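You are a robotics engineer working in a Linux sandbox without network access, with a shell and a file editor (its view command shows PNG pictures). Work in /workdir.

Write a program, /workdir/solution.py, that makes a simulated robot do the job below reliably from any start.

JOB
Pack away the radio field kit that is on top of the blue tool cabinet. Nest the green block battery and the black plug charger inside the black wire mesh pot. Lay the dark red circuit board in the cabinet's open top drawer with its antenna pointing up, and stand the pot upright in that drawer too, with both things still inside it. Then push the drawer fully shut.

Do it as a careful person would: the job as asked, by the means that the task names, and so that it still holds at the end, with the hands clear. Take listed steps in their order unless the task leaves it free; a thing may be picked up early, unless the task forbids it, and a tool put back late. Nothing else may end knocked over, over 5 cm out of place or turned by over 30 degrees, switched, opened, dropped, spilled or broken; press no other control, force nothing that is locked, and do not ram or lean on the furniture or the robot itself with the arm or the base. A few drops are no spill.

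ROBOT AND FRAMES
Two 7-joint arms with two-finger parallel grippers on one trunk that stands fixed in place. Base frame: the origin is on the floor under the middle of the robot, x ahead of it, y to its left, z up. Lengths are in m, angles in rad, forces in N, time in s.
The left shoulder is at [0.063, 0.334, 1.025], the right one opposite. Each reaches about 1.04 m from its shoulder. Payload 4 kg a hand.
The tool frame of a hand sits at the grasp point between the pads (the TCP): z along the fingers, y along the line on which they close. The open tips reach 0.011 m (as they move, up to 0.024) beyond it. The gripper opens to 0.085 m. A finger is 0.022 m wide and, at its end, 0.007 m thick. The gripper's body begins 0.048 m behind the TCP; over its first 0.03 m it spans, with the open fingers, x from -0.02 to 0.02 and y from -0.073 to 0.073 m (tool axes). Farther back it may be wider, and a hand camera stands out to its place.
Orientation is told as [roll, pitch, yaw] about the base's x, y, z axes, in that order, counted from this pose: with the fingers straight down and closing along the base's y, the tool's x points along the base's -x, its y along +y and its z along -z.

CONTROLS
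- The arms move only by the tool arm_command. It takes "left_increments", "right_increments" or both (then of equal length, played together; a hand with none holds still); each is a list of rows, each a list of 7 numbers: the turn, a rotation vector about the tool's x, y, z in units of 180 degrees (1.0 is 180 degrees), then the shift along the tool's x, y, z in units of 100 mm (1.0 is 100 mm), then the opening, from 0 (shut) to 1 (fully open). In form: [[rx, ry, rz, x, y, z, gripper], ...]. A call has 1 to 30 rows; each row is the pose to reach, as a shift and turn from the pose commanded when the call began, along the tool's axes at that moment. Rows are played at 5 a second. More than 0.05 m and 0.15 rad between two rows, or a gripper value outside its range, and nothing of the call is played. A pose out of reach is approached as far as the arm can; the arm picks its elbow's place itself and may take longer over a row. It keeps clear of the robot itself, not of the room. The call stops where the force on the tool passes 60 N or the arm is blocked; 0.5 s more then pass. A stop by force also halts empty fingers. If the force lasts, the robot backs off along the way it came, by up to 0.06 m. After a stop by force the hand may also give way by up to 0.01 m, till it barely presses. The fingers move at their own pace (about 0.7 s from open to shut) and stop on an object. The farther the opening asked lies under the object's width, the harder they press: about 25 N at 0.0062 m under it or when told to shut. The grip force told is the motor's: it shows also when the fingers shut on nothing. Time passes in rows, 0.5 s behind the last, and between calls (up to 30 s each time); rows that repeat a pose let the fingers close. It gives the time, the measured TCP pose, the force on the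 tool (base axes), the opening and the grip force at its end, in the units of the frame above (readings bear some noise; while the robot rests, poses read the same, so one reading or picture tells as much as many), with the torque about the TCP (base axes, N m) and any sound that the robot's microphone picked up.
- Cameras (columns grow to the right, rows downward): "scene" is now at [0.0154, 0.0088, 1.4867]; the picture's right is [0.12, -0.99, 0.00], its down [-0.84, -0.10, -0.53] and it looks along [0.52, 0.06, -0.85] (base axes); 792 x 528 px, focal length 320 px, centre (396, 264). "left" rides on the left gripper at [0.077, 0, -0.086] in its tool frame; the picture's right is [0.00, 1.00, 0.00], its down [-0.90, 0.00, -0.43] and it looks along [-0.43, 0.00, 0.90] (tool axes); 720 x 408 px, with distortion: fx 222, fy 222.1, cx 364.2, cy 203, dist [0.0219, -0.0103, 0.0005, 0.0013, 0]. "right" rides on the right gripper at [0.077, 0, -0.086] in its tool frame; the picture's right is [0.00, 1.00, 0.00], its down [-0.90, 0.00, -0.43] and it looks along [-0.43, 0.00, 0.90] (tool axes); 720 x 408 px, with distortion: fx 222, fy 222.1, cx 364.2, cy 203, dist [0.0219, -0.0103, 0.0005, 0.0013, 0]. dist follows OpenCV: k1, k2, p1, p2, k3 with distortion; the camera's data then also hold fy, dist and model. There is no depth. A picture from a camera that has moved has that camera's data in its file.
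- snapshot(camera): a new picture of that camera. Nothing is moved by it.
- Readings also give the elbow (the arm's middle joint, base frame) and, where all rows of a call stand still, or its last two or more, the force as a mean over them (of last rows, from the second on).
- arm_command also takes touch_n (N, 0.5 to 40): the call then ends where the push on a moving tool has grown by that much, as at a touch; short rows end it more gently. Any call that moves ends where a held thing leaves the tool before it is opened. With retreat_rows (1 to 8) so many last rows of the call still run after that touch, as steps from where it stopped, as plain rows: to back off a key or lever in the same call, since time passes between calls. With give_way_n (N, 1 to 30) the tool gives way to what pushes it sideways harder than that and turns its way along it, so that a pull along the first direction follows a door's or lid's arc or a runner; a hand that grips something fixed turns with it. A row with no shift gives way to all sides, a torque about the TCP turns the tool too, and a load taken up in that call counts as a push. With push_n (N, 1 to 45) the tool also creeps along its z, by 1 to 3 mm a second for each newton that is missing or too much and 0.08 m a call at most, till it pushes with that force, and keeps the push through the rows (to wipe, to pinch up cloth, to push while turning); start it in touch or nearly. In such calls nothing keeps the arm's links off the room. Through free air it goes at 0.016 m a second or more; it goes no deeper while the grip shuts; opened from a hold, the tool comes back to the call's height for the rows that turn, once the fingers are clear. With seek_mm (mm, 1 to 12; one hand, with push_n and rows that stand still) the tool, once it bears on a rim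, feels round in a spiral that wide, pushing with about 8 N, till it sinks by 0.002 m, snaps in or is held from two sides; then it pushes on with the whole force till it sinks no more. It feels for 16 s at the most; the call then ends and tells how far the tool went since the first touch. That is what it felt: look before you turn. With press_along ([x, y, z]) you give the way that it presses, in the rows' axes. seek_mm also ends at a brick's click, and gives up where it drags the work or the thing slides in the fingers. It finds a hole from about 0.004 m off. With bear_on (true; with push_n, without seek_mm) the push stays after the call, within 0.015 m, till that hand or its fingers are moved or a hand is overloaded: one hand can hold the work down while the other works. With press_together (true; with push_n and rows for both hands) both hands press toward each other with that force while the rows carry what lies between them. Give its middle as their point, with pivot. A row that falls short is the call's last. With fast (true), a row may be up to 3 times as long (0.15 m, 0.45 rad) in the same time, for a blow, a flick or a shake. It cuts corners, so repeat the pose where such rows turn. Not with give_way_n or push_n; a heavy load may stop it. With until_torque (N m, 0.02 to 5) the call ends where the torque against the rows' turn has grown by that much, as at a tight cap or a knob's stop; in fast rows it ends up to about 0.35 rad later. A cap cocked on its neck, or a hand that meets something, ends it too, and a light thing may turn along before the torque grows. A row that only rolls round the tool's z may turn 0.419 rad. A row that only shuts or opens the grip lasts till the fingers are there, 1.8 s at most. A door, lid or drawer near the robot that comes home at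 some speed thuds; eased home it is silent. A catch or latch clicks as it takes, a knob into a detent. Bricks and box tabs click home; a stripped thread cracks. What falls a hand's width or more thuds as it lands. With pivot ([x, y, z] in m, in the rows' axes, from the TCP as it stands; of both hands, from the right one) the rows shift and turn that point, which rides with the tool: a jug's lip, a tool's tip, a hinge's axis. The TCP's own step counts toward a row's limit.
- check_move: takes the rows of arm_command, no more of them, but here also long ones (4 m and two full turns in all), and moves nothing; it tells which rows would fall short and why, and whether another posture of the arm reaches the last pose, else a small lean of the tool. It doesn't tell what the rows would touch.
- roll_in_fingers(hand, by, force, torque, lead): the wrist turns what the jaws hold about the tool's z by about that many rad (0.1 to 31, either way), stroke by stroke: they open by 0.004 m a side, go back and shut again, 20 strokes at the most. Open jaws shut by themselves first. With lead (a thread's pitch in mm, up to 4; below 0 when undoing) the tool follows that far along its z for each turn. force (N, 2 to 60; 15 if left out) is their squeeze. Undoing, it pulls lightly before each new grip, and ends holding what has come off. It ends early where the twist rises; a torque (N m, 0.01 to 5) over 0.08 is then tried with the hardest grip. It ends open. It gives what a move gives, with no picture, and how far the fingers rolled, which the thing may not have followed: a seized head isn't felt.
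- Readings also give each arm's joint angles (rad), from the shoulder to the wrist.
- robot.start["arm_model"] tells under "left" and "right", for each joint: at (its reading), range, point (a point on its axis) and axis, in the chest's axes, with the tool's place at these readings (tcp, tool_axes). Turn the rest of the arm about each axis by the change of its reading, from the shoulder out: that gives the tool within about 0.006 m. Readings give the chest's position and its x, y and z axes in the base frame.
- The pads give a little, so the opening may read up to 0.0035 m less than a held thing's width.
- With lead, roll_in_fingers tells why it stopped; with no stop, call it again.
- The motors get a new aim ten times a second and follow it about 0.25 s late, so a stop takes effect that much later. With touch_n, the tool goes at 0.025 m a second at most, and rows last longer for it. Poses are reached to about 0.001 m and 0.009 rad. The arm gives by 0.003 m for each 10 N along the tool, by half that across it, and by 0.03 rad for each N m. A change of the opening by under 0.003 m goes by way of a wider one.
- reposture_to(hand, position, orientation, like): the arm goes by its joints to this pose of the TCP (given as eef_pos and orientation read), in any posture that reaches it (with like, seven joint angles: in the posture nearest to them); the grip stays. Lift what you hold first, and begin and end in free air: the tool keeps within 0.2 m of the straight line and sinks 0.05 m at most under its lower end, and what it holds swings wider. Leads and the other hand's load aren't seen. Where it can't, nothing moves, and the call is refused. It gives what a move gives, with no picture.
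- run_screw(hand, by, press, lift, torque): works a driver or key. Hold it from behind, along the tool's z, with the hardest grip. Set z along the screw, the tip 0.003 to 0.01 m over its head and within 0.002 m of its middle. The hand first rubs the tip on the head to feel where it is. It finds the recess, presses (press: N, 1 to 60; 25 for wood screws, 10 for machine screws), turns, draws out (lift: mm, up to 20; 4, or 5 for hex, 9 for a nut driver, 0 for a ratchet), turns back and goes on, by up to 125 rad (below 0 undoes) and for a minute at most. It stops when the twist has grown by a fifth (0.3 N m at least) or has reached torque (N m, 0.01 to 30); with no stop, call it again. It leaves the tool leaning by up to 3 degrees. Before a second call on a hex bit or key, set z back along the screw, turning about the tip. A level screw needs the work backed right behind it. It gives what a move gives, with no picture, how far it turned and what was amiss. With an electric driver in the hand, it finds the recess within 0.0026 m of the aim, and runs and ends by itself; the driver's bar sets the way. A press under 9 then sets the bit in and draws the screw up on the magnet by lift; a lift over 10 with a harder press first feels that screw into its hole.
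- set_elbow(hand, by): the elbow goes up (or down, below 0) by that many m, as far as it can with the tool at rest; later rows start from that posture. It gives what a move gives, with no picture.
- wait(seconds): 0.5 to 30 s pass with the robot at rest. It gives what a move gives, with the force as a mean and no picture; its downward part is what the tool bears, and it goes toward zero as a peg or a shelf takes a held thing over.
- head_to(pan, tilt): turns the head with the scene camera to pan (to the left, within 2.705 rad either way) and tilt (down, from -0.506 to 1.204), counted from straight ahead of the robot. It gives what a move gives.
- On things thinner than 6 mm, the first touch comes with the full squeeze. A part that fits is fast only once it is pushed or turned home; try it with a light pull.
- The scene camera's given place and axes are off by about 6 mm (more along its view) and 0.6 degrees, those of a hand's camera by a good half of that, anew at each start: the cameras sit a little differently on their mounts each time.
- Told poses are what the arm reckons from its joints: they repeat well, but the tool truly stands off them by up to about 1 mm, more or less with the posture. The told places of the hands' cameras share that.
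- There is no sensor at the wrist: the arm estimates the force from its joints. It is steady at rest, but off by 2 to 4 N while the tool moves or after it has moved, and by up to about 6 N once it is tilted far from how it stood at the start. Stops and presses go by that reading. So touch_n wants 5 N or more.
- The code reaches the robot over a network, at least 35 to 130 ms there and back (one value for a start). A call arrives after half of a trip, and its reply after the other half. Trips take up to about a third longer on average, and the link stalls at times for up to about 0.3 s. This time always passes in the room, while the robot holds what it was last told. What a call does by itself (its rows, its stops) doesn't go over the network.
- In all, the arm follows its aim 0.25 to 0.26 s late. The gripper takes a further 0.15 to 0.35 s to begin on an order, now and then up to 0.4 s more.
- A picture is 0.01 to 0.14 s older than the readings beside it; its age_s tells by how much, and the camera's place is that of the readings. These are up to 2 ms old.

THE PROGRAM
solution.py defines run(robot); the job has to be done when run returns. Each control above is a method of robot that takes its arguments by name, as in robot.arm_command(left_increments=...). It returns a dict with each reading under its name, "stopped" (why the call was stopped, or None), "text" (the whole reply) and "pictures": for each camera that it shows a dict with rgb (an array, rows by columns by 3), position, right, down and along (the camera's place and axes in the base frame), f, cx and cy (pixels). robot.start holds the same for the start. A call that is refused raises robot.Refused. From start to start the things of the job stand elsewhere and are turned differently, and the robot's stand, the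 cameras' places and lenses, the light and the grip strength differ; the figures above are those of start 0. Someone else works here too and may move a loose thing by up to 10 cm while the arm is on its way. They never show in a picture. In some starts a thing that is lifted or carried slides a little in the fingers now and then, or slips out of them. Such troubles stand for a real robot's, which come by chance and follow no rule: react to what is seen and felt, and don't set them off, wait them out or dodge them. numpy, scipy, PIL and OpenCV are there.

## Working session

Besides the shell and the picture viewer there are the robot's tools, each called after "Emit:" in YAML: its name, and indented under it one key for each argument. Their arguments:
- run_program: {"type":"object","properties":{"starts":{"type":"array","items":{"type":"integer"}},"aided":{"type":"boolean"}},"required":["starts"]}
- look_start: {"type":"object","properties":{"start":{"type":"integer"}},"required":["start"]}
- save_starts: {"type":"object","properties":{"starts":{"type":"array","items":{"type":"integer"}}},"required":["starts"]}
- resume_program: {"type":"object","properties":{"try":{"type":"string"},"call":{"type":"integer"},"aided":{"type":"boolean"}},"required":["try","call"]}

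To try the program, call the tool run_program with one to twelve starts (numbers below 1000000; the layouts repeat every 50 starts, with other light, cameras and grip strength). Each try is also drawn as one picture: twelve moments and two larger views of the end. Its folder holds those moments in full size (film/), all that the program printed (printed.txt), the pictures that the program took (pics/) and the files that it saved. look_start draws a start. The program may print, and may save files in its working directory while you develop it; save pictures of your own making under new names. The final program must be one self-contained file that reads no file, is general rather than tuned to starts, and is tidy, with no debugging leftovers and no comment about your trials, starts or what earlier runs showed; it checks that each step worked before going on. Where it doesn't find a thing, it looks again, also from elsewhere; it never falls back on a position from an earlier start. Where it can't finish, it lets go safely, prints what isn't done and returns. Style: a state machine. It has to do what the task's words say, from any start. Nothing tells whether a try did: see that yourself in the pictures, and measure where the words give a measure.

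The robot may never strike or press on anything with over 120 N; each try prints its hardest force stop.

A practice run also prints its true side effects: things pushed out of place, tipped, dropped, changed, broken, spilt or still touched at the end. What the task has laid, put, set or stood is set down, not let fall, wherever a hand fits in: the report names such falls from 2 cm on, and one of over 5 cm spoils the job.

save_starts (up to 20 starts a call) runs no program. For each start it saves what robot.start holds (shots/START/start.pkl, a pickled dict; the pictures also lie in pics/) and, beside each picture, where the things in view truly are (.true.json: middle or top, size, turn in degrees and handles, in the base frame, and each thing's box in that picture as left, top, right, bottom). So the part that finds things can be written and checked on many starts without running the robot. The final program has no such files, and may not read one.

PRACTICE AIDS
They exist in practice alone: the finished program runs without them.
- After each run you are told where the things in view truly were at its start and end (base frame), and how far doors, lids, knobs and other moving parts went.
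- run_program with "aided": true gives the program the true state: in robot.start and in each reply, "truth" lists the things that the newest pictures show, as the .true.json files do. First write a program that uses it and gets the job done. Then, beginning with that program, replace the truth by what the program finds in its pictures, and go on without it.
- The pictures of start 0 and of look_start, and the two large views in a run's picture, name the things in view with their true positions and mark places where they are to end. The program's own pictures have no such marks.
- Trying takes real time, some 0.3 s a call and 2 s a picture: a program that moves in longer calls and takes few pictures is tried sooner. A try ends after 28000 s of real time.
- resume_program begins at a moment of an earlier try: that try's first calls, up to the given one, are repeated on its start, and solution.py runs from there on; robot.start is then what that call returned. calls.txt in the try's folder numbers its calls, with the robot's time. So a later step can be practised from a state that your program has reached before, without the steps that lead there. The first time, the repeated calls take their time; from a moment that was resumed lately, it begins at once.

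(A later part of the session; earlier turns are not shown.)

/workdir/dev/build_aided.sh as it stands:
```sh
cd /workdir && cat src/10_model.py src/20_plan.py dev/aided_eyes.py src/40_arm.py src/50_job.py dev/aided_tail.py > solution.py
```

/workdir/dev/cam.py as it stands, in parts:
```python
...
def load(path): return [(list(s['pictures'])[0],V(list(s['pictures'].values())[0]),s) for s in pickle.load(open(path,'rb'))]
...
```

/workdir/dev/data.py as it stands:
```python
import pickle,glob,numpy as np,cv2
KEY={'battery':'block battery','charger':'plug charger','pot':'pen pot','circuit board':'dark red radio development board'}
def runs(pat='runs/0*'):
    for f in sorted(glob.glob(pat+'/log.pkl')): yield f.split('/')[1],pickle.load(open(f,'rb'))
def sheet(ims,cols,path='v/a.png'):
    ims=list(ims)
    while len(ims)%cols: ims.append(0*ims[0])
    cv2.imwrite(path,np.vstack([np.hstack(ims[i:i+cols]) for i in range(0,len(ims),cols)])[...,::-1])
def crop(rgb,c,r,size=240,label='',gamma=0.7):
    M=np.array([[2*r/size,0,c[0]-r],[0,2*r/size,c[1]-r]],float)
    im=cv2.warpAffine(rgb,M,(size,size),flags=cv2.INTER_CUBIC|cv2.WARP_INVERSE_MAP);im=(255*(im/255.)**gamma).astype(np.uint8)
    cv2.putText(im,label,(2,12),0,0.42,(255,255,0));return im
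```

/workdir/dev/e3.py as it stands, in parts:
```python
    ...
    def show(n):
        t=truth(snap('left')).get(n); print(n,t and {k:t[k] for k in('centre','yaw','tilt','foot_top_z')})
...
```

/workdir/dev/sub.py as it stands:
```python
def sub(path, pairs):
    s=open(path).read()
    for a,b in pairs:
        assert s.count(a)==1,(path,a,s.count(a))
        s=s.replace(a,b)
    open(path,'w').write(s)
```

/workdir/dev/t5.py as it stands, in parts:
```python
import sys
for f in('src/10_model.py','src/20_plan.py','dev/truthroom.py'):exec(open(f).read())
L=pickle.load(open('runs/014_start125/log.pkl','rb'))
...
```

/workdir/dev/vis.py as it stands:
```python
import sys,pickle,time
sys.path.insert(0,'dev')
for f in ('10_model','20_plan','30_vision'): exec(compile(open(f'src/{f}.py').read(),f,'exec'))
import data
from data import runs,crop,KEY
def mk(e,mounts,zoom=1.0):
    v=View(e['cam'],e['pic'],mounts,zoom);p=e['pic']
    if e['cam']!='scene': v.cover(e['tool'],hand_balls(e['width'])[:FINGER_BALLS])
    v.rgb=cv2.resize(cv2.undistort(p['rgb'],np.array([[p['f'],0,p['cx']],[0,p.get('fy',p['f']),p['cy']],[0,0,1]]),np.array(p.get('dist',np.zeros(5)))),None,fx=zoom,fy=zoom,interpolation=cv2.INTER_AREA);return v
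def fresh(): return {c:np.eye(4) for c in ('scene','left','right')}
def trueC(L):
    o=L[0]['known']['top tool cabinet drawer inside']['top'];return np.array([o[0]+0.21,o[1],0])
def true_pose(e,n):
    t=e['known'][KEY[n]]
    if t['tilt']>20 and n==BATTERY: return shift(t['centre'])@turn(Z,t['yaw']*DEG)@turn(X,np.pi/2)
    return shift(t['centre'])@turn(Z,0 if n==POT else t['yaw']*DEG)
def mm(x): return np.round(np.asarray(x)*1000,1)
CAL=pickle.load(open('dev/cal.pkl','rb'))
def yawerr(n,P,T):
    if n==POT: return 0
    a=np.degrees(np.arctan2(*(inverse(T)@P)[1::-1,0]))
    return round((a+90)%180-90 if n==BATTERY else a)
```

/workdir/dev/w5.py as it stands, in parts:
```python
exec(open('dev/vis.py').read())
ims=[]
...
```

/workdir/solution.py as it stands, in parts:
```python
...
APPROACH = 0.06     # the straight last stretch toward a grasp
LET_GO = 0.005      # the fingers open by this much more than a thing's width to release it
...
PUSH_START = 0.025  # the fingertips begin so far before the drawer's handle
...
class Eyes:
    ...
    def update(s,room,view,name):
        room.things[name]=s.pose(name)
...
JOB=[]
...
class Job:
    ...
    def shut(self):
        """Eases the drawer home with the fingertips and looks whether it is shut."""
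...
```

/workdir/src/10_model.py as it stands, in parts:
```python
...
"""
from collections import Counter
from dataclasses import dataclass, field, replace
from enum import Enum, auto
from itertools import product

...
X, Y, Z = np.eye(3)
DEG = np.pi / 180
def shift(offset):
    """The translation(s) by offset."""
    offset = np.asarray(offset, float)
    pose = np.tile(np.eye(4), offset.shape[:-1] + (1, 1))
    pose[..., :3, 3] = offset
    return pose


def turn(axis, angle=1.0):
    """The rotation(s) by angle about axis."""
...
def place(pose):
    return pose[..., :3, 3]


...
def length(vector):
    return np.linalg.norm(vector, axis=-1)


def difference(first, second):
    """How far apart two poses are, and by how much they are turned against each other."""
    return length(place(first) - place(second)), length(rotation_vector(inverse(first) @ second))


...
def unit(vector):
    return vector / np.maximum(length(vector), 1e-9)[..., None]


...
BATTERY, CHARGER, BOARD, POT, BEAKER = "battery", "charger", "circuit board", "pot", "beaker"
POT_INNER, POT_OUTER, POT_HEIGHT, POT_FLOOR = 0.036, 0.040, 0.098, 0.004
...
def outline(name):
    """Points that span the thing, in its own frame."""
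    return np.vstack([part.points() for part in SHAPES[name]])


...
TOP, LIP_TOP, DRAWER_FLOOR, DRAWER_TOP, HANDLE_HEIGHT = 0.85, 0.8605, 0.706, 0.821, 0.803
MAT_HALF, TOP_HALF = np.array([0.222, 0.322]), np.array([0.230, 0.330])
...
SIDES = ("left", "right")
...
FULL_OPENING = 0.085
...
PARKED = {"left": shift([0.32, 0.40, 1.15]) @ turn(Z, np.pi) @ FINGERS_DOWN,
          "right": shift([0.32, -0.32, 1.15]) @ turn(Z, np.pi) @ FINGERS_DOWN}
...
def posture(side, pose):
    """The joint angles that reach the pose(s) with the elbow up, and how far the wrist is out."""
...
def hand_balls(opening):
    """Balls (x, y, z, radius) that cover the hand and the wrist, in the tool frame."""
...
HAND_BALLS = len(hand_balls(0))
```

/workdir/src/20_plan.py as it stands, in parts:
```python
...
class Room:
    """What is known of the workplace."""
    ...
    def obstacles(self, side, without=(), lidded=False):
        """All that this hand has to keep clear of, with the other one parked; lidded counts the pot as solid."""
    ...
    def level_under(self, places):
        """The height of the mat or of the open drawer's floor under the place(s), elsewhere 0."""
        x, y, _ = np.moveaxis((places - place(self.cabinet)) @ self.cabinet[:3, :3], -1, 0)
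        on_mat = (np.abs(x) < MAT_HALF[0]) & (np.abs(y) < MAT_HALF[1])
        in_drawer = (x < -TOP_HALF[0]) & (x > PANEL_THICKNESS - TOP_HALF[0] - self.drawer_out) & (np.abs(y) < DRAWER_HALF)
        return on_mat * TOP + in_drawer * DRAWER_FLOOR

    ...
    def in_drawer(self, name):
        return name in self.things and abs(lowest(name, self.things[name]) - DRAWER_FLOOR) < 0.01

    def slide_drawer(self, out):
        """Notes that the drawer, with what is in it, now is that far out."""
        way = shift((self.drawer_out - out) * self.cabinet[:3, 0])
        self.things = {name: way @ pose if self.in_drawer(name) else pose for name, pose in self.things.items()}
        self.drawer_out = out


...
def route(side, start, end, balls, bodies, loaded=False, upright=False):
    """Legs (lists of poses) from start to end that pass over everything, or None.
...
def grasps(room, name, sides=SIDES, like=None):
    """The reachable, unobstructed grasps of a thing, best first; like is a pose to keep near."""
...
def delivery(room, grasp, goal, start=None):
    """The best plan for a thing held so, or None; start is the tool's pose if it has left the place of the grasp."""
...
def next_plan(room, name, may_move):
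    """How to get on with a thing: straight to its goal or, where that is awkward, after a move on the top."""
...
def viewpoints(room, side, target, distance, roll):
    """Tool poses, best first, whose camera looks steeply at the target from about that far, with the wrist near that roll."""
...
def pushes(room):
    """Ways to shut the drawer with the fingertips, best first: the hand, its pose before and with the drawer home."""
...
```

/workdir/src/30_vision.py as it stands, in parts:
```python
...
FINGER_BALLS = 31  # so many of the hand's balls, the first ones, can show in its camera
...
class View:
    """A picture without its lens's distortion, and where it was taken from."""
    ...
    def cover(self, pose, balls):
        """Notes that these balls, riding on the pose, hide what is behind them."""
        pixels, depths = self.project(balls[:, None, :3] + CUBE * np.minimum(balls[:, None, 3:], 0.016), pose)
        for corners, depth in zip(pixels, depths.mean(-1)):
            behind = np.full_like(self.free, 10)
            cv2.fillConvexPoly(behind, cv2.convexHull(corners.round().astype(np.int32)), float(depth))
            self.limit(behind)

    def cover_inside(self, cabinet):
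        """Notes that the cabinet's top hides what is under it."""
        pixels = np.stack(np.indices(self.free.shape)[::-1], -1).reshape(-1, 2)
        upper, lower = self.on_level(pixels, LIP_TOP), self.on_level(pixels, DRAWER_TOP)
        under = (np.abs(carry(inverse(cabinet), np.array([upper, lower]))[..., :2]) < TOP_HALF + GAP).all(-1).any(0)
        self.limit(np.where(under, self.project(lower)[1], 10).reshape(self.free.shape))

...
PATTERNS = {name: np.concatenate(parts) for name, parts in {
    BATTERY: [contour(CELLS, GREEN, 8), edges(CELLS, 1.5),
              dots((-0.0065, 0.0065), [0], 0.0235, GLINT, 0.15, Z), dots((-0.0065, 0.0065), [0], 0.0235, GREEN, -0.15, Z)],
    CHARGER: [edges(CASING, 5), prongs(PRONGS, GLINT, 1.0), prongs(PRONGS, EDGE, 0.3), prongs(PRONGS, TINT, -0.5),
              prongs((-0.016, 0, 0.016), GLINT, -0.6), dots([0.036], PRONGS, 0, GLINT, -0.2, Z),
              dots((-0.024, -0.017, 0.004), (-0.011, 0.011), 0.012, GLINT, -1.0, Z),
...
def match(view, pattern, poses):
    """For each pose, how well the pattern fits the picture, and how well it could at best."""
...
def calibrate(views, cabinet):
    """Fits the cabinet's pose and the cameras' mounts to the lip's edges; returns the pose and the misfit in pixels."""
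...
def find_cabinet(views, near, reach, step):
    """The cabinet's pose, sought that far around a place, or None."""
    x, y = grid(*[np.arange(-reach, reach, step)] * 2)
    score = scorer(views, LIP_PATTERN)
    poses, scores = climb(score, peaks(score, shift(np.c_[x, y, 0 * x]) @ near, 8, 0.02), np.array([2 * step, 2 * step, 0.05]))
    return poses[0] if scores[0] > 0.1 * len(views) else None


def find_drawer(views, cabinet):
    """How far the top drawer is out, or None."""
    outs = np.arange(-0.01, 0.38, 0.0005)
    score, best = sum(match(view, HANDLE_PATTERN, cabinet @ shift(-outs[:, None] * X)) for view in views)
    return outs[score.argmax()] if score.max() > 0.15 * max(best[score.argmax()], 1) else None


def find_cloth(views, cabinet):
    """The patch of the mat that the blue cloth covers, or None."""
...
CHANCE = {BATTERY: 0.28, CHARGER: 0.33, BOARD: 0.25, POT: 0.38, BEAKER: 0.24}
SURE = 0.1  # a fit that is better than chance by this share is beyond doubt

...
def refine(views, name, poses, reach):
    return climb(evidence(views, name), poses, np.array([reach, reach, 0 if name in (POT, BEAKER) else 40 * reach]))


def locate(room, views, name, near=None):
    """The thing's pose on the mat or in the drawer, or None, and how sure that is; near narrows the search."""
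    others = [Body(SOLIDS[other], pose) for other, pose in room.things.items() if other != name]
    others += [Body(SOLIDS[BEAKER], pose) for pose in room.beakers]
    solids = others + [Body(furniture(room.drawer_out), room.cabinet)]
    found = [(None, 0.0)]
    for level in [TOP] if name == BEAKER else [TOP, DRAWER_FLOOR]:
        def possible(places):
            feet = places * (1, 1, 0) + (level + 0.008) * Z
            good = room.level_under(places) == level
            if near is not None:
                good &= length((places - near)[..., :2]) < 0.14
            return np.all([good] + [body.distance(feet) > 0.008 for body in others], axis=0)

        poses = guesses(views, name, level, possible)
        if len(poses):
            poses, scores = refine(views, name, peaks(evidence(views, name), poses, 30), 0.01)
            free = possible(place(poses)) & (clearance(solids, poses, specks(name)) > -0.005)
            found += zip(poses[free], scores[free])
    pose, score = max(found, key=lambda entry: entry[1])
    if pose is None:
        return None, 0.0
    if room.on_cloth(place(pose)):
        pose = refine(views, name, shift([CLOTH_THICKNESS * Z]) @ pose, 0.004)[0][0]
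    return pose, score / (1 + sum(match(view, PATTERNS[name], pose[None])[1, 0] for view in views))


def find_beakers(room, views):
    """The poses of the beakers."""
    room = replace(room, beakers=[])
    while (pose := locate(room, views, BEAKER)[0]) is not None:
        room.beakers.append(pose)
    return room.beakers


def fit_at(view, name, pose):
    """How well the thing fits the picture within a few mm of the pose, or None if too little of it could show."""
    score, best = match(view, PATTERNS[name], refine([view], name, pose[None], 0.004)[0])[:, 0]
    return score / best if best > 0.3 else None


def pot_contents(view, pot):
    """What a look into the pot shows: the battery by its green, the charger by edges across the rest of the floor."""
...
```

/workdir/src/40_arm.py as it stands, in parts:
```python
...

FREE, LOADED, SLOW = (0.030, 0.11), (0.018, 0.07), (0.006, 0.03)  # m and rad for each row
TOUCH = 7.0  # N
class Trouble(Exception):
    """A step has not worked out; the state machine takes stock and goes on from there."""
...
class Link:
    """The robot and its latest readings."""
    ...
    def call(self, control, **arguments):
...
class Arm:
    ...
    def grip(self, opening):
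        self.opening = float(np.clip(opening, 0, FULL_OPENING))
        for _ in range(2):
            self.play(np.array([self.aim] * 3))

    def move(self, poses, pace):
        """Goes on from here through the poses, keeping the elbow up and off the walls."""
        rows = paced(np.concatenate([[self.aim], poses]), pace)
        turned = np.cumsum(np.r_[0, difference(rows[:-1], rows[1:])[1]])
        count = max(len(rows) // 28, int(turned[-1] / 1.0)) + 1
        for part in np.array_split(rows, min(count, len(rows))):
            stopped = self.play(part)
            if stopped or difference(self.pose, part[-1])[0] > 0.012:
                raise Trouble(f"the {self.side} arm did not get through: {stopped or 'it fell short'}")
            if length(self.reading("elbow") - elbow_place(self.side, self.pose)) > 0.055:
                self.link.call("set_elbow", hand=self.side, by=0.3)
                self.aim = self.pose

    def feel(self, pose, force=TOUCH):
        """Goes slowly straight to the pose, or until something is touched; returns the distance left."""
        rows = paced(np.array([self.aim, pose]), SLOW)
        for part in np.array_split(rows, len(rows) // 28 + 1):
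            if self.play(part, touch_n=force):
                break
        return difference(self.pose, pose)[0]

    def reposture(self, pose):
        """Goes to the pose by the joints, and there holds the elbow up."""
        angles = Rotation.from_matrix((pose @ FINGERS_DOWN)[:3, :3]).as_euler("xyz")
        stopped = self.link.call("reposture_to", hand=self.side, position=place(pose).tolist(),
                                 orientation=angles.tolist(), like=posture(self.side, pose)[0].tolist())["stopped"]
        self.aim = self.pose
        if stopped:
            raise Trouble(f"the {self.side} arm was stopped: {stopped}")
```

```bash
cd /workdir && python3 - <<'E'
exec(open('dev/sub.py').read())
sub('src/30_vision.py',[
('return pose, score / (1 + sum(','return pose, (score - 0.15) / (1 + sum('),
('SURE = 0.1  # a fit that is better than chance by this share is beyond doubt','''SURE = 0.08     # a fit that is better than chance by this share is beyond doubt
IN_PLACE = 0.4  # the least fit of a thing that has not been moved'''),
('''def fit_at(view, name, pose):
    """How well the thing fits the picture within a few mm of the pose, or None if too little of it could show."""
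    score, best = match(view, PATTERNS[name], refine([view], name, pose[None], 0.004)[0])[:, 0]
    return score / best if best > 0.3 else None
''','''def has_left(view, name, pose):
    """Whether the picture shows that the thing is no longer within a few mm of the pose."""
    score, best = match(view, PATTERNS[name], refine([view], name, pose[None], 0.004)[0])[:, 0]
    return best > 0.3 and score < IN_PLACE * best
'''),
])
E
cat > src/50_job.py <<'E'


# ---------------------------------------------------------------------------- the job

ORDER = (BATTERY, CHARGER, BOARD, POT)
SURVEY_DISTANCE, CLOSE_DISTANCE = 0.36, {BATTERY: 0.20, CHARGER: 0.20, BOARD: 0.24, POT: 0.22}
SHUT_WITHIN = 0.004
MOST_TROUBLES, MOST_STEPS = 12, 250


class State(Enum):
    BEGIN = auto()
    SURVEY = auto()
    MEASURE = auto()
    TAKE_STOCK = auto()
    CHOOSE = auto()
    INSPECT = auto()
    REACH = auto()
    GRASP = auto()
    CARRY = auto()
    AIM = auto()
    NEST = auto()
    SET_DOWN = auto()
    CHECK = auto()
    PUSH = auto()
    CHECK_DRAWER = auto()
    RECOVER = auto()
    GIVE_UP = auto()
    DONE = auto()


class Job:
    """The state machine: the method of each state does one step, checks it and names the next state."""

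    def __init__(self, robot):
        self.link = Link(robot)
        self.arms = {side: Arm(self.link, side) for side in SIDES}
        self.mounts = {camera: np.eye(4) for camera in ("scene", *SIDES)}
        self.room = Room()
        self.overview, self.views = None, []  # the head's picture and those of the latest survey
        self.plan = None
        self.measured = self.holding = self.doubted = False
        self.surveys = self.pushes = self.troubles = 0
        self.moves = Counter()  # how often each thing was moved aside

    def run(self):
        state = State.BEGIN
        for step in count():
            if state is State.DONE:
                return
            if self.troubles > MOST_TROUBLES or step > MOST_STEPS:
                state = State.GIVE_UP
            try:
                state = getattr(self, state.name.lower())()
            except Trouble as trouble:
                print(f"{state.name}: {trouble}")
                self.troubles += 1
                state = State.RECOVER

    # ------------------------------------------------------------------------ moving and looking

    @property
    def arm(self):
        return self.arms[self.plan.grasp.side]

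    def left_to_do(self):
        return [name for name in ORDER if name not in self.room.nested
                and not (name in (BOARD, POT) and self.room.in_drawer(name))]

    def travel(self, side, pose, opening):
        """Brings an empty hand to the pose, with the other one parked; tells whether it has a clear way there."""
        for other in SIDES:
            if other != side and pose is not PARKED[side]:
                self.park(other)
        arm = self.arms[side]
        balls = np.vstack([hand_balls(arm.opening), hand_balls(opening)])
        legs = route(side, arm.pose, pose, balls, self.room.obstacles(side))
        if legs:
            arm.move(legs[0], LOADED)
            arm.opening = opening
            arm.move(np.concatenate(legs[1:]), FREE)
        return bool(legs)

    def park(self, side):
        arm = self.arms[side]
        if max(difference(arm.pose, PARKED[side])) > 0.05 and not self.travel(side, PARKED[side], arm.opening):
            arm.rise(place(PARKED[side])[2])
            arm.reposture(PARKED[side])

    def picture(self, camera, zoom=1.0):
        view = View(camera, self.link.call("snapshot", camera=camera)["pictures"][camera], self.mounts, zoom)
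        if camera in SIDES:
            arm = self.arms[camera]
            view.cover(arm.pose, hand_balls(arm.width)[:FINGER_BALLS])
            if self.holding:
                view.cover(arm.pose, self.plan.grasp.balls()[HAND_BALLS:] + (0, 0, 0, 0.008))
            if self.measured:
                view.cover_inside(self.room.cabinet)
        return view

    def look(self, target, distance, sides=SIDES, roll=None):
        """A picture of the target from above, by the hand that gets the best view, with its wrist near that roll."""
        choices = []
        for side in sides:
            near = posture(side, self.arms[side].pose)[0][6] if roll is None else roll
            choices += [(cost, side, pose) for cost, pose in viewpoints(self.room, side, target, distance, near)[:40:8]]
        for _, side, pose in sorted(choices, key=lambda choice: choice[0]):
            if self.travel(side, pose, FULL_OPENING):
                return self.picture(side)
        raise Trouble("there is no way to a place to look from")

    def find_closely(self, name, side, roll=None):
        """Finds the thing around where it should be, if need be from more sides; returns the picture that shows it."""
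        expected = place(self.room.things[name])
        for farther, turned in ((0, roll), (0.06, -1.0), (0.12, 1.0)):
            view = self.look(expected, CLOSE_DISTANCE[name] + farther, SIDES if farther else [side], turned)
            pose, sureness = locate(self.room, [view], name, near=expected)
            if sureness > SURE:
                self.room.things[name] = pose
                return view
        del self.room.things[name]
        raise Trouble(f"the {name} is not where it should be")

    def look_into_pot(self, side):
        view = self.find_closely(POT, side)
        return pot_contents(view, self.room.things[POT])

    def check_hold(self):
        if self.arm.width < 0.002:
            raise Trouble(f"the {self.plan.grasp.name} is no longer in the fingers")

    def let_go(self, spread, way):
        """Opens the fingers by that much and draws the hand off along the way."""
        self.arm.grip(self.arm.width + spread)
        self.holding = False
        self.arm.move([shift(way) @ self.arm.pose], SLOW)

    # ------------------------------------------------------------------------ finding things

    def begin(self):
        """Parks the hands and finds the cabinet with the head's camera."""
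        for side, arm in self.arms.items():
            arm.reposture(PARKED[side])
        for pan, tilt in ((0.0, 0.85), (0.4, 0.7), (-0.4, 0.7)):
            self.link.call("head_to", pan=pan, tilt=tilt)
            self.overview = self.picture("scene")
            self.room.cabinet = find_cabinet([self.overview], shift(0.9 * X), 0.4, 0.008)
            if self.room.cabinet is not None:
                return State.SURVEY
        raise Trouble("the cabinet is not to be seen")

    def survey(self):
        """Looks over the cabinet with the hands' cameras; later times from elsewhere, and into the drawer too."""
        again = self.surveys > 0
        aside = again * carry(turn(Z, 2.4 * self.surveys), 0.04 * X[None])[0]
        stops = [(-0.30, 1.1)] * again + [(-0.16, 2.2), (-0.04, 0.0)]
        self.views = []
        self.surveys += 1
        for side, y in (("right", -0.15), ("left", 0.15)):
            for x, roll in stops:
                target = carry(self.room.cabinet, np.array([[x, y, TOP]]))[0] + aside
                self.views.append(self.look(target, SURVEY_DISTANCE, [side], roll))
        return State.TAKE_STOCK if self.measured else State.MEASURE

    def measure(self):
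        """Measures the cabinet, its drawer and the cloth on it, and how the cameras sit."""
        room = self.room
        cabinet = find_cabinet(self.views, room.cabinet, 0.06, 0.005)
        cabinet, misfit = (None, np.inf) if cabinet is None else calibrate([self.overview, *self.views], cabinet)
        drawer_out = find_drawer(self.views, cabinet) if misfit < 0.6 else None
        if drawer_out is None:
            raise Trouble("the cabinet and its drawer do not show clearly")
        room.cabinet, room.drawer_out, room.cloth = cabinet, drawer_out, find_cloth(self.views, cabinet)
        for view in self.views:
            view.cover_inside(cabinet)
        self.measured = True
        return State.TAKE_STOCK

    def take_stock(self):
        """Finds the things in the survey's pictures, the large ones first."""
        room = self.room
        room.things = {}
        for name in (BOARD, POT):
            pose, sureness = locate(room, self.views, name)
            if sureness < SURE / 2:
                raise Trouble(f"the {name} is not to be seen")
            room.things[name] = pose
        room.beakers = find_beakers(room, self.views)
        unseen = set()
        for name in (BATTERY, CHARGER):
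            pose, sureness = locate(room, self.views, name)
            if pose is not None:
                room.things[name] = pose
            if sureness < SURE:
                unseen.add(name)

        # A thing counts as nested if two of three agree: it was put in, it shows in there, it shows nowhere else.
        disputed = room.nested ^ unseen
        room.nested &= unseen
        if disputed:
            room.nested |= disputed & self.look_into_pot(self.views[-1].camera)
        room.things = {name: pose for name, pose in room.things.items() if name not in room.nested}
        for name in self.left_to_do():
            if name not in room.things:
                raise Trouble(f"the {name} is not to be seen")
        return State.CHOOSE

    # ------------------------------------------------------------------------ taking a thing

    def choose(self):
        """Plans the next step of the job."""
        if not self.left_to_do():
            return State.PUSH
        name = self.left_to_do()[0]
        self.plan = next_plan(self.room, name, lambda thing: self.moves[thing] < 2)
        if not self.plan:
            raise Trouble(f"the {name} cannot be reached")
        return State.INSPECT

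    def inspect(self):
        """Looks closely at the thing that is to be taken, and fits the plan to where it is."""
        planned = self.plan.grasp
        name, side, expected = planned.name, planned.side, self.room.things[planned.name]
        self.find_closely(name, side, posture(side, planned.pose)[0][6])
        if difference(expected, self.room.things[name])[0] > 0.02:
            print(f"The {name} has been moved.")
            self.doubted = False
            return State.CHOOSE
        for grasp in grasps(self.room, name, [side], like=planned.pose)[:12:4]:
            plan = difference(grasp.pose, planned.pose)[1] < 25 * DEG and delivery(self.room, grasp, self.plan.goal)
            if plan:
                self.plan = plan
                return State.REACH
        return State.CHOOSE

    def reach(self):
        """Brings the fingers before the thing, and looks whether it still is there."""
        grasp = self.plan.grasp
        if not self.travel(grasp.side, grasp.ready, grasp.opening):
            self.room.failed_grasps.append(grasp.pose)
            return State.CHOOSE
        gone = has_left(self.picture(grasp.side, zoom=0.75), grasp.name, self.room.things[grasp.name])
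        self.doubted = gone and not self.doubted  # a doubt that a closer look did not bear out is dropped
        return State.INSPECT if self.doubted else State.GRASP

    def grasp(self):
        """Goes in and shuts the fingers on the thing."""
        grasp, arm = self.plan.grasp, self.arm
        if arm.feel(grasp.pose) < 0.004:
            arm.grip(0)
            self.holding = 0.6 * grasp.width < arm.width < grasp.width + 0.008
            if self.holding:
                return State.CARRY
            arm.grip(grasp.opening)
        self.room.failed_grasps.append(grasp.pose)
        arm.move([grasp.ready], SLOW)
        raise Trouble(f"the fingers did not get the {grasp.name}")

    # ------------------------------------------------------------------------ putting it in its place

    def carry(self):
        """Lifts the held thing and brings it over its goal."""
        lift, *onward = self.plan.legs
        self.arm.move(lift, LIFTING)
        self.arm.move(np.concatenate(onward), LOADED)
        self.check_hold()
        return State.AIM if self.plan.goal is nestings else State.SET_DOWN

    def aim(self):
        """Looks whether the pot still stands under the held thing, and follows it if it does not."""
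        room, arm, plan = self.room, self.arm, self.plan
        views = [self.picture(arm.side, zoom=0.75)]
        if not has_left(views[0], POT, room.things[POT]):
            return State.NEST
        arm.move([shift(0.07 * Z) @ plan.above], LOADED)
        views.append(self.picture(arm.side))
        pose, sureness = locate(room, views, POT, near=place(room.things[POT]))
        if sureness < SURE / 2:
            raise Trouble("the pot is not where it should be")
        if difference(pose, room.things[POT])[0] < 0.004:
            arm.move([plan.above], LOADED)
            return State.NEST
        print("The pot has been moved.")
        room.things[POT] = pose
        self.plan = delivery(room, plan.grasp, nestings, start=arm.pose) or plan
        if self.plan is plan:
            raise Trouble("there is no way into the pot")
        return State.CARRY

    def nest(self):
        """Lowers the held thing into the pot as far as it goes, and releases it there."""
        plan, arm, name = self.plan, self.arm, self.plan.grasp.name
        rim = place(self.room.things[POT])[2] + POT_HEIGHT / 2
        highest = max(rim - 0.005, place(plan.down @ plan.grasp.hold)[2] + 0.005)
        for aside in np.outer([0, 0.007, -0.007], unit(np.cross(plan.down[:3, 1], Z))):
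            arm.move([shift(aside) @ plan.above], SLOW)
            arm.feel(shift(aside) @ plan.down)
            self.check_hold()
            if place(arm.pose @ plan.grasp.hold)[2] < highest:
                self.let_go(LET_GO, (place(plan.above) - place(arm.pose))[2] * Z)
                del self.room.things[name]
                self.room.nested.add(name)
                return State.CHECK
            arm.move([shift(aside) @ plan.above], SLOW)
        raise Trouble(f"the {name} does not go into the pot")

    def set_down(self):
        """Lowers the held thing until it stands, and releases it."""
        plan, arm, name = self.plan, self.arm, self.plan.grasp.name
        arm.move([shift(0.035 * Z) @ plan.down], LOADED)
        arm.feel(shift(-0.015 * Z) @ plan.down)
        self.check_hold()
        if place(arm.pose)[2] - place(plan.down)[2] > 0.03:
            arm.move([plan.above], SLOW)
            raise Trouble(f"the {name} met something on its way down")
        self.room.things[name] = plan.down @ plan.grasp.hold
        self.moves[name] += plan.goal is top_places
        self.let_go(2 * LET_GO, APPROACH * Z)
        return State.CHECK

    def check(self):
        """Looks whether the thing is where it was put."""
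        name, side, goal = self.plan.grasp.name, self.plan.grasp.side, self.plan.goal
        if goal is nestings or name == POT:
            contents = self.look_into_pot(side)
            on_top = CHARGER if CHARGER in self.room.nested else BATTERY
            if on_top in self.room.nested - contents:
                raise Trouble(f"the {on_top} does not show in the pot")
        else:
            self.find_closely(name, side)
        print(f"The {name} is", "in the pot." if goal is nestings
              else "in the drawer." if self.room.in_drawer(name) else "on a handier spot.")
        return State.CHOOSE

    # ------------------------------------------------------------------------ shutting the drawer

    def push(self):
        """Eases the drawer home with the fingertips."""
        self.pushes += 1
        way = self.room.cabinet[:3, 0]
        for side, before, home in pushes(self.room)[:60:6]:
            if self.travel(side, before, 0):
                arm = self.arms[side]
                arm.feel(shift(0.012 * way) @ home, force=20)
                self.room.slide_drawer(max((place(home) - place(arm.pose)) @ way, 0))
                arm.move([shift(-PUSH_START * way) @ arm.pose], SLOW)
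                return State.CHECK_DRAWER
        raise Trouble("no hand gets to the drawer's handle")

    def check_drawer(self):
        """Looks from above whether the drawer is shut."""
        room = self.room
        front = carry(room.cabinet, np.array([[-TOP_HALF[0] - room.drawer_out - 0.04, 0, TOP]]))[0]
        for roll in (None, -1.0, 1.0):
            drawer_out = find_drawer([self.look(front, 0.28, roll=roll)], room.cabinet)
            if drawer_out is not None:
                room.slide_drawer(max(drawer_out, 0))
                break
        if drawer_out is None or drawer_out > SHUT_WITHIN:
            raise Trouble("the drawer is not seen to be shut")
        for side in SIDES:
            self.park(side)
        print("The drawer is shut, and the job is done.")
        return State.DONE

    # ------------------------------------------------------------------------ trouble

    def recover(self):
        """Puts down what is still held, or frees the hands and takes stock anew."""
        if self.holding:
            self.arm.grip(0)
            if self.arm.width > 0.002:
                plan = delivery(self.room, self.plan.grasp, top_places, start=self.arm.pose)
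                if plan and self.plan.goal is not top_places:
                    self.plan = plan
                    return State.CARRY
                self.put_down()
            self.holding = False
            self.room.things.pop(self.plan.grasp.name, None)
        for arm in self.arms.values():
            arm.rise(TOP + POT_HEIGHT + 0.04)
        return State.BEGIN if self.room.cabinet is None else State.PUSH if self.pushes else State.SURVEY

    def put_down(self):
        """Sets the held thing on what is under it, or back where it was taken if that is only the room's floor."""
        arm, grasp = self.arm, self.plan.grasp
        if not self.room.level_under(carry(arm.pose @ grasp.hold, outline(grasp.name))).all():
            arm.rise(TOP + POT_HEIGHT + 0.12)
            arm.move([shift((place(arm.pose) - place(grasp.pose))[2] * Z) @ grasp.pose], LOADED)
        arm.feel(shift((DRAWER_FLOOR - place(arm.pose)[2]) * Z) @ arm.pose)
        self.let_go(2 * LET_GO, APPROACH * Z)

    def give_up(self):
        """Lets go safely, draws the hands back and tells what is not done."""
        with suppress(Trouble):
            if self.holding:
                self.put_down()
            for side in SIDES if self.room.cabinet is not None else ():
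                self.park(side)
        steps = [f"the {name} is not in the {'drawer' if name in (BOARD, POT) else 'pot'}" for name in self.left_to_do()]
        print("Not done:", "; ".join(steps + ["the drawer is not shut."]))
        return State.DONE


def run(robot):
    Job(robot).run()
E
python3 - <<'E'
exec(open('dev/sub.py').read())
sub('src/10_model.py',[('from collections import Counter\n','from collections import Counter\nfrom contextlib import suppress\n'),('from itertools import product','from itertools import count, product')])
sub('src/40_arm.py',[('FREE, LOADED, SLOW = (0.030, 0.11), (0.018, 0.07), (0.006, 0.03)  # m and rad for each row','FREE, LOADED, LIFTING, SLOW = (0.030, 0.11), (0.018, 0.07), (0.010, 0.05), (0.006, 0.03)  # m and rad a row'),
('''    def reposture(self''','''    def rise(self, height):
        """Goes straight up to that height, if it is lower."""
        if place(self.pose)[2] < height:
            self.feel(shift((height - place(self.pose)[2]) * Z) @ self.pose, force=2 * TOUCH)

    def reposture(self'''),
('''        count = max(len(rows) // 28, int(turned[-1] / 1.0)) + 1
        for part in np.array_split(rows, min(count, len(rows))):''','''        calls = max(len(rows) // 28, int(turned[-1] / 1.0)) + 1
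        for part in np.array_split(rows, min(calls, len(rows))):''')])
E
grep -n "count" src/*.py | head -30
```

```text
src/10_model.py:12:from itertools import count, product
src/10_model.py:89:def ring(radius, height, count):
src/10_model.py:90:    angle = np.linspace(0, 2 * np.pi, count, endpoint=False)
src/20_plan.py:33:        """All that this hand has to keep clear of, with the other one parked; lidded counts the pot as solid."""
src/20_plan.py:86:    count = int(max(length(offset) / step, length(vector) / angle)) + 2
src/20_plan.py:87:    share = np.linspace(0, 1, count)
src/30_vision.py:103:    A probe counts where both its facings point to the camera's side, or away by a cosine of slack at most.
src/30_vision.py:226:def peaks(score, poses, count, apart=0.006):
src/30_vision.py:229:    while len(poses) and len(found) < count:
src/30_vision.py:320:    count, labels, stats, _ = cv2.connectedComponentsWithStats(np.uint8(votes > 0))
src/30_vision.py:321:    if count == 1 or stats[1:, cv2.CC_STAT_AREA].max() < 500:
src/40_arm.py:44:        self.aim = self.pose  # the pose last commanded, from which the next rows count
src/50_job.py:48:        for step in count():
src/50_job.py:197:        # A thing counts as nested if two of three agree: it was put in, it shows in there, it shows nowhere else.
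```

```bash
cd /workdir && python3 - <<'E'
exec(open('dev/sub.py').read())
sub('src/10_model.py',[('from itertools import count, product','from itertools import product')])
sub('src/50_job.py',[
('''        state = State.BEGIN
        for step in count():
            if state is State.DONE:
                return
            if self.troubles > MOST_TROUBLES or step > MOST_STEPS:
''','''        state, steps, troubles = State.BEGIN, 0, 0
        while state is not State.DONE:
            steps += 1
            if troubles > MOST_TROUBLES or steps > MOST_STEPS:
'''),
('                self.troubles += 1\n','                troubles += 1\n'),
('''        self.measured = self.holding = self.doubted = False
        self.surveys = self.pushes = self.troubles = 0
''','''        self.measured = self.doubted = self.holding = self.pushed = False
        self.surveys = 0
'''),
('        self.pushes += 1\n','        self.pushed = True\n'),
('if self.pushes else','if self.pushed else'),
('''            if self.holding:
                return State.CARRY
''','''            if self.holding:
                del self.room.things[grasp.name]
                return State.CARRY
'''),
('''                del self.room.things[name]
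                self.room.nested.add(name)
''','''                self.room.nested.add(name)
'''),
('''            self.room.things.pop(self.plan.grasp.name, None)
''',''),
])
E
cat > dev/tail.py <<'E'

# ---- practice only
import pickle,time
NAMES={'block battery':BATTERY,'plug charger':CHARGER,'pen pot':POT,'dark red radio development board':BOARD}
KEY={v:k for k,v in NAMES.items()}
LOG=[];CALLS=[];KNOWN={};JOB=[];TRACE=[];FULL=[]
_call=Link.call
def call(self,control,**a):
    r=_call(self,control,**a);j=JOB[0]
    now={t['name']:t for t in r.get('truth',[])};KNOWN.update(now)
    CALLS.append((control,{k:v for k,v in a.items() if 'incr' not in k},{k:v for k,v in r.items() if k not in('pictures','truth')},TRACE[-1]))
    if control=='snapshot':
        cam=a['camera'];e=dict(cam=cam,pic=dict(r['pictures'][cam]),truth=now,known=dict(KNOWN),stack=[TRACE[-1]]*2,nested=set(j.room.nested),clock=self.readings['clock'],call=len(CALLS),things=dict(j.room.things))
        if cam!='scene':
            e.update(tool=j.arms[cam].pose,width=j.arms[cam].width,holding=j.holding)
            if j.plan: e.update(name=j.plan.grasp.name,hold=j.plan.grasp.hold)
        LOG.append(e)
    elif r['stopped'] and 'touch_n' not in a: print('  STOP',len(CALLS),r['stopped'][:90])
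    return r
Link.call=call
_locate=locate
def locate(room,views,name,near=None):
    p,s=_locate(room,views,name,near)
    if name!=BEAKER:
        t=KNOWN.get(KEY[name]);err=np.nan if p is None or not t else 1000*length(place(p)-t['centre'])
        FULL.append(f'locate {len(LOG)-1} {name} n{len(views)} s{s:.2f} e{err:.1f}')
        if (s<SURE+0.02 or err>4) and name not in room.nested: print('  ',FULL[-1])
    return p,s
_left=has_left
def has_left(view,name,pose):
    s,b=match(view,PATTERNS[name],refine([view],name,pose[None],0.004)[0])[:,0];FULL.append(f'fit {len(LOG)-1} {name} {s/max(b,1e-6):.2f} b{b:.1f}')
    r=_left(view,name,pose)
    if r: print('  ',FULL[-1])
    return r
_drawer=find_drawer
def find_drawer(views,cabinet):
    r=_drawer(views,cabinet);FULL.append(f'drawer {r}');return r
for st in State:
    if st is not State.DONE:
        def wrap_(n,f):
            def g(self):
                TRACE.append(n);t=time.process_time();c=len(CALLS)
                try: return f(self)
                finally:
                    p=self.plan
                    FULL.append(f'{n} calls {c}-{len(CALLS)} t{self.link.readings["clock"]:.0f} cpu{time.process_time()-t:.0f} '+(f'{p.grasp.name} {p.grasp.side} {p.goal.__name__} c{p.grasp.cost:.0f}>{p.cost:.0f} w{self.arm.width:.4f}' if p else ''))
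            return g
        setattr(Job,st.name.lower(),wrap_(st.name.lower(),getattr(Job,st.name.lower())))
def run(robot):
    j=Job(robot);JOB.append(j)
    try: j.run()
    finally:
        print('steps',len(TRACE),'pics',len(LOG),[f for f in FULL if f.startswith('drawer')][-1:])
        open('trace.txt','w').write('\n'.join(FULL)+'\n')
        pickle.dump(CALLS,open('calls.pkl','wb'));pickle.dump(LOG,open('log.pkl','wb'))
        pickle.dump((j.room.cabinet,j.mounts),open('cal.pkl','wb'))
E
cat > build.sh <<'E'
cd /workdir && cat src/10_model.py src/20_plan.py src/30_vision.py src/40_arm.py src/50_job.py > solution.py
[ "$1" = dev ] && cat dev/tail.py >> solution.py
python3 -c "import ast;ast.parse(open('solution.py').read())"; python3 -m pyflakes solution.py 2>/dev/null | head
E
sh build.sh dev; python3 -c "import solution"
```

```text
(no output)
```

Emit:
run_program:
  starts: [50,75]
  aided: true

```text
start 50: the program ran to its end; ended at 812 s after 427 calls; force stops 0; side effects: none; picture: runs/015_start50/film.png
truly, at the start (base frame, m): block battery middle [0.601, 0.283, 0.874], turned 36.0 degrees; pen pot middle [0.606, -0.065, 0.899], turned -93.0 degrees; plug charger middle [0.617, 0.105, 0.862], turned -104.0 degrees; dark red radio development board middle [0.59, -0.206, 0.858], turned 28.0 degrees; top tool cabinet drawer inside top [0.516, 0.01, 0.706], turned -90.0 degrees; top tool cabinet drawer middle [0.419, 0.01, 0.741], slid to 0.2 (shut 0.0, open 0.375); stub antenna middle [0.642, -0.224, 0.896], turned 28.0 degrees; radio module middle [0.627, -0.222, 0.867], turned 28.0 degrees
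truly, at the end (base frame, m): top tool cabinet drawer middle [0.619, 0.01, 0.741], slid to -0.0 (shut 0.0, open 0.375); TARE key middle [0.461, 0.447, 0.822], slid to -0.0 (shut 0.0, open 0.002); parts scale middle [0.515, 0.485, 0.811], turned -90.0 degrees
truly, parts that move: top tool cabinet drawer slides from 0 (shut) to 375 (open) mm: 200 at the start, -0 to 200 on the way, -0 at the end; TARE key slides from 0 (shut) to 2 (open) mm: -0 at the start, -0 to -0 on the way, -0 at the end; hot plate switch turns from -12 (shut) to 12 (open) degrees: -12 at the start, -12 to -12 on the way, -12 at the end; hot plate heat knob turns from -120 (shut) to 120 (open) degrees: -0 at the start, -0 to -0 on the way, -0 at the end; hot plate cooling rotor turns from 0 (shut) to 360 (open) degrees: 0 at the start, 0 to 0 on the way, 0 at the end; second tool cabinet drawer slides from 0 (shut) to 375 (open) mm: 0 at the start, 0 to 0 on the way, 0 at the end; third tool cabinet drawer slides from 0 (shut) to 375 (open) mm: 0 at the start, 0 to 0 on the way, 0 at the end
   locate 5 battery n1 s0.06 e2.0
   locate 6 battery n1 s0.01 e1.4
   locate 7 battery n1 s-0.03 e0.6
INSPECT: the battery is not where it should be
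   locate 14 battery n1 s0.06 e13.7
   locate 15 battery n1 s-0.00 e2.3
   locate 16 battery n1 s-0.03 e0.8
INSPECT: the battery is not where it should be
   locate 23 battery n1 s0.06 e11.5
   locate 24 battery n1 s0.00 e1.4
   locate 25 battery n1 s-0.02 e1.6
INSPECT: the battery is not where it should be
   locate 32 battery n1 s0.07 e2.6
   locate 33 battery n1 s-0.00 e1.9
   locate 34 battery n1 s-0.03 e1.6
INSPECT: the battery is not where it should be
   locate 41 battery n1 s0.06 e2.3
   locate 42 battery n1 s0.00 e2.1
   locate 43 battery n1 s-0.02 e1.4
INSPECT: the battery is not where it should be
   locate 50 battery n1 s0.08 e1.6
The battery is in the pot.
The charger is in the pot.
   locate 58 circuit board n1 s0.30 e4.4
The circuit board is in the drawer.
The pot is in the drawer.
CHECK_DRAWER: the drawer is not seen to be shut
CHECK_DRAWER: the drawer is not seen to be shut
CHECK_DRAWER: the drawer is not seen to be shut
CHECK_DRAWER: the drawer is not seen to be shut
CHECK_DRAWER: the drawer is not seen to be shut
CHECK_DRAWER: the drawer is not seen to be shut
CHECK_DRAWER: the drawer is not seen to be shut
CHECK_DRAWER: the drawer is not seen to be shut
Not done: the drawer is not shut.
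steps 84 pics 72 ['drawer 0.006000000000000014']

start 75: the program ran to its end; ended at 857 s after 385 calls; force stops 0; side effects: none; picture: runs/015_start75/film.png
truly, at the start (base frame, m): block battery middle [0.916, 0.153, 0.874], turned -180.0 degrees; pen pot middle [0.7, -0.003, 0.899], turned 141.0 degrees; plug charger middle [0.857, 0.128, 0.862], turned 179.0 degrees; dark red radio development board middle [0.723, -0.23, 0.858], turned 162.0 degrees; top tool cabinet drawer inside top [0.666, 0.01, 0.706], turned -90.0 degrees; top tool cabinet drawer middle [0.569, 0.01, 0.741], slid to 0.2 (shut 0.0, open 0.375); stub antenna middle [0.699, -0.18, 0.896], turned 162.0 degrees; radio module middle [0.708, -0.192, 0.867], turned 162.0 degrees
truly, at the end (base frame, m): top tool cabinet drawer middle [0.769, 0.01, 0.741], slid to -0.0 (shut 0.0, open 0.375); TARE key middle [0.611, 0.447, 0.822], slid to -0.0 (shut 0.0, open 0.002)
truly, parts that move: top tool cabinet drawer slides from 0 (shut) to 375 (open) mm: 200 at the start, -0 to 200 on the way, -0 at the end; TARE key slides from 0 (shut) to 2 (open) mm: -0 at the start, -0 to -0 on the way, -0 at the end; hot plate switch turns from -12 (shut) to 12 (open) degrees: -12 at the start, -12 to -12 on the way, -12 at the end; hot plate heat knob turns from -120 (shut) to 120 (open) degrees: -0 at the start, -0 to -0 on the way, -0 at the end; hot plate cooling rotor turns from 0 (shut) to 360 (open) degrees: 0 at the start, 0 to 0 on the way, 0 at the end; development board RESET button slides from 0 (shut) to 1 (open) mm: -0 at the start, -0 to -0 on the way, -0 at the end; second tool cabinet drawer slides from 0 (shut) to 375 (open) mm: 0 at the start, 0 to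 0 on the way, 0 at the end; third tool cabinet drawer slides from 0 (shut) to 375 (open) mm: 0 at the start, 0 to 0 on the way, 0 at the end
The battery is on a handier spot.
   locate 8 battery n1 s0.07 e1.3
   locate 9 battery n1 s0.02 e7.6
   locate 10 battery n1 s-0.03 e1.7
INSPECT: the battery is not where it should be
The battery is in the pot.
The charger is in the pot.
The circuit board is in the drawer.
The pot is in the drawer.
CHECK_DRAWER: the drawer is not seen to be shut
CHECK_DRAWER: the drawer is not seen to be shut
CHECK_DRAWER: the drawer is not seen to be shut
CHECK_DRAWER: the drawer is not seen to be shut
CHECK_DRAWER: the drawer is not seen to be shut
CHECK_DRAWER: the drawer is not seen to be shut
CHECK_DRAWER: the drawer is not seen to be shut
CHECK_DRAWER: the drawer is not seen to be shut
CHECK_DRAWER: the drawer is not seen to be shut
CHECK_DRAWER: the drawer is not seen to be shut
CHECK_DRAWER: the drawer is not seen to be shut
CHECK_DRAWER: the drawer is not seen to be shut
Not done: the drawer is not shut.
steps 83 pics 43 ['drawer 0.014000000000000021']
```

```bash
cd /workdir && cat > dev/show.py <<'E'
# show.py RUN idx[:zoom]...  -> v/a.png
exec(open('dev/vis.py').read())
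L=pickle.load(open(f'runs/{sys.argv[1]}/log.pkl','rb'));ims=[]
for a in sys.argv[2:]:
    i,*z=a.split(':');e=L[int(i)];im=cv2.resize(e['pic']['rgb'],(720,408));z=float(z[0]) if z else 1
    M=np.array([[1/z,0,360-360/z],[0,1/z,204-204/z]]);im=cv2.warpAffine(im,M,(720,408),flags=cv2.INTER_CUBIC|cv2.WARP_INVERSE_MAP)
    im=(255*(im/255.)**0.75).astype(np.uint8);cv2.putText(im,f"{i} {e['stack'][0]}",(5,20),0,0.6,(255,255,0),1);ims.append(im)
data.sheet(ims,2)
E
grep -n drawer runs/015_start50/trace.txt | head -8; grep -n drawer runs/015_start75/trace.txt | head -8;  python3 dev/show.py 015_start50 5:3 7:3 64:1.5 65:1.5; cp v/a.png v/b.png; python3 dev/show.py 015_start75 8:3 9:3 31:1.5 32:1.5
```

```text
3:drawer 0.20050000000000018
94:choose calls 292-292 t544 cpu3 circuit board right drawer_places c0>1 w0.0851
96:inspect calls 292-295 t551 cpu1 circuit board right drawer_places c0>1 w0.0851
98:reach calls 295-298 t555 cpu0 circuit board right drawer_places c0>1 w0.0851
99:grasp calls 298-301 t561 cpu0 circuit board right drawer_places c0>1 w0.0604
100:carry calls 301-303 t566 cpu0 circuit board right drawer_places c0>1 w0.0604
101:set_down calls 303-308 t576 cpu0 circuit board right drawer_places c0>1 w0.0703
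103:check calls 308-311 t582 cpu1 circuit board right drawer_places c0>1 w0.0851
3:drawer 0.20000000000000018
56:choose calls 139-139 t334 cpu2 circuit board right drawer_places c0>1 w0.0851
58:inspect calls 139-142 t340 cpu1 circuit board right drawer_places c0>1 w0.0851
60:reach calls 142-145 t343 cpu0 circuit board right drawer_places c0>1 w0.0851
61:grasp calls 145-148 t349 cpu0 circuit board right drawer_places c0>1 w0.0605
62:carry calls 148-150 t354 cpu0 circuit board right drawer_places c0>1 w0.0605
63:set_down calls 150-155 t364 cpu0 circuit board right drawer_places c0>1 w0.0704
65:check calls 155-158 t370 cpu0 circuit board right drawer_places c0>1 w0.0851
```

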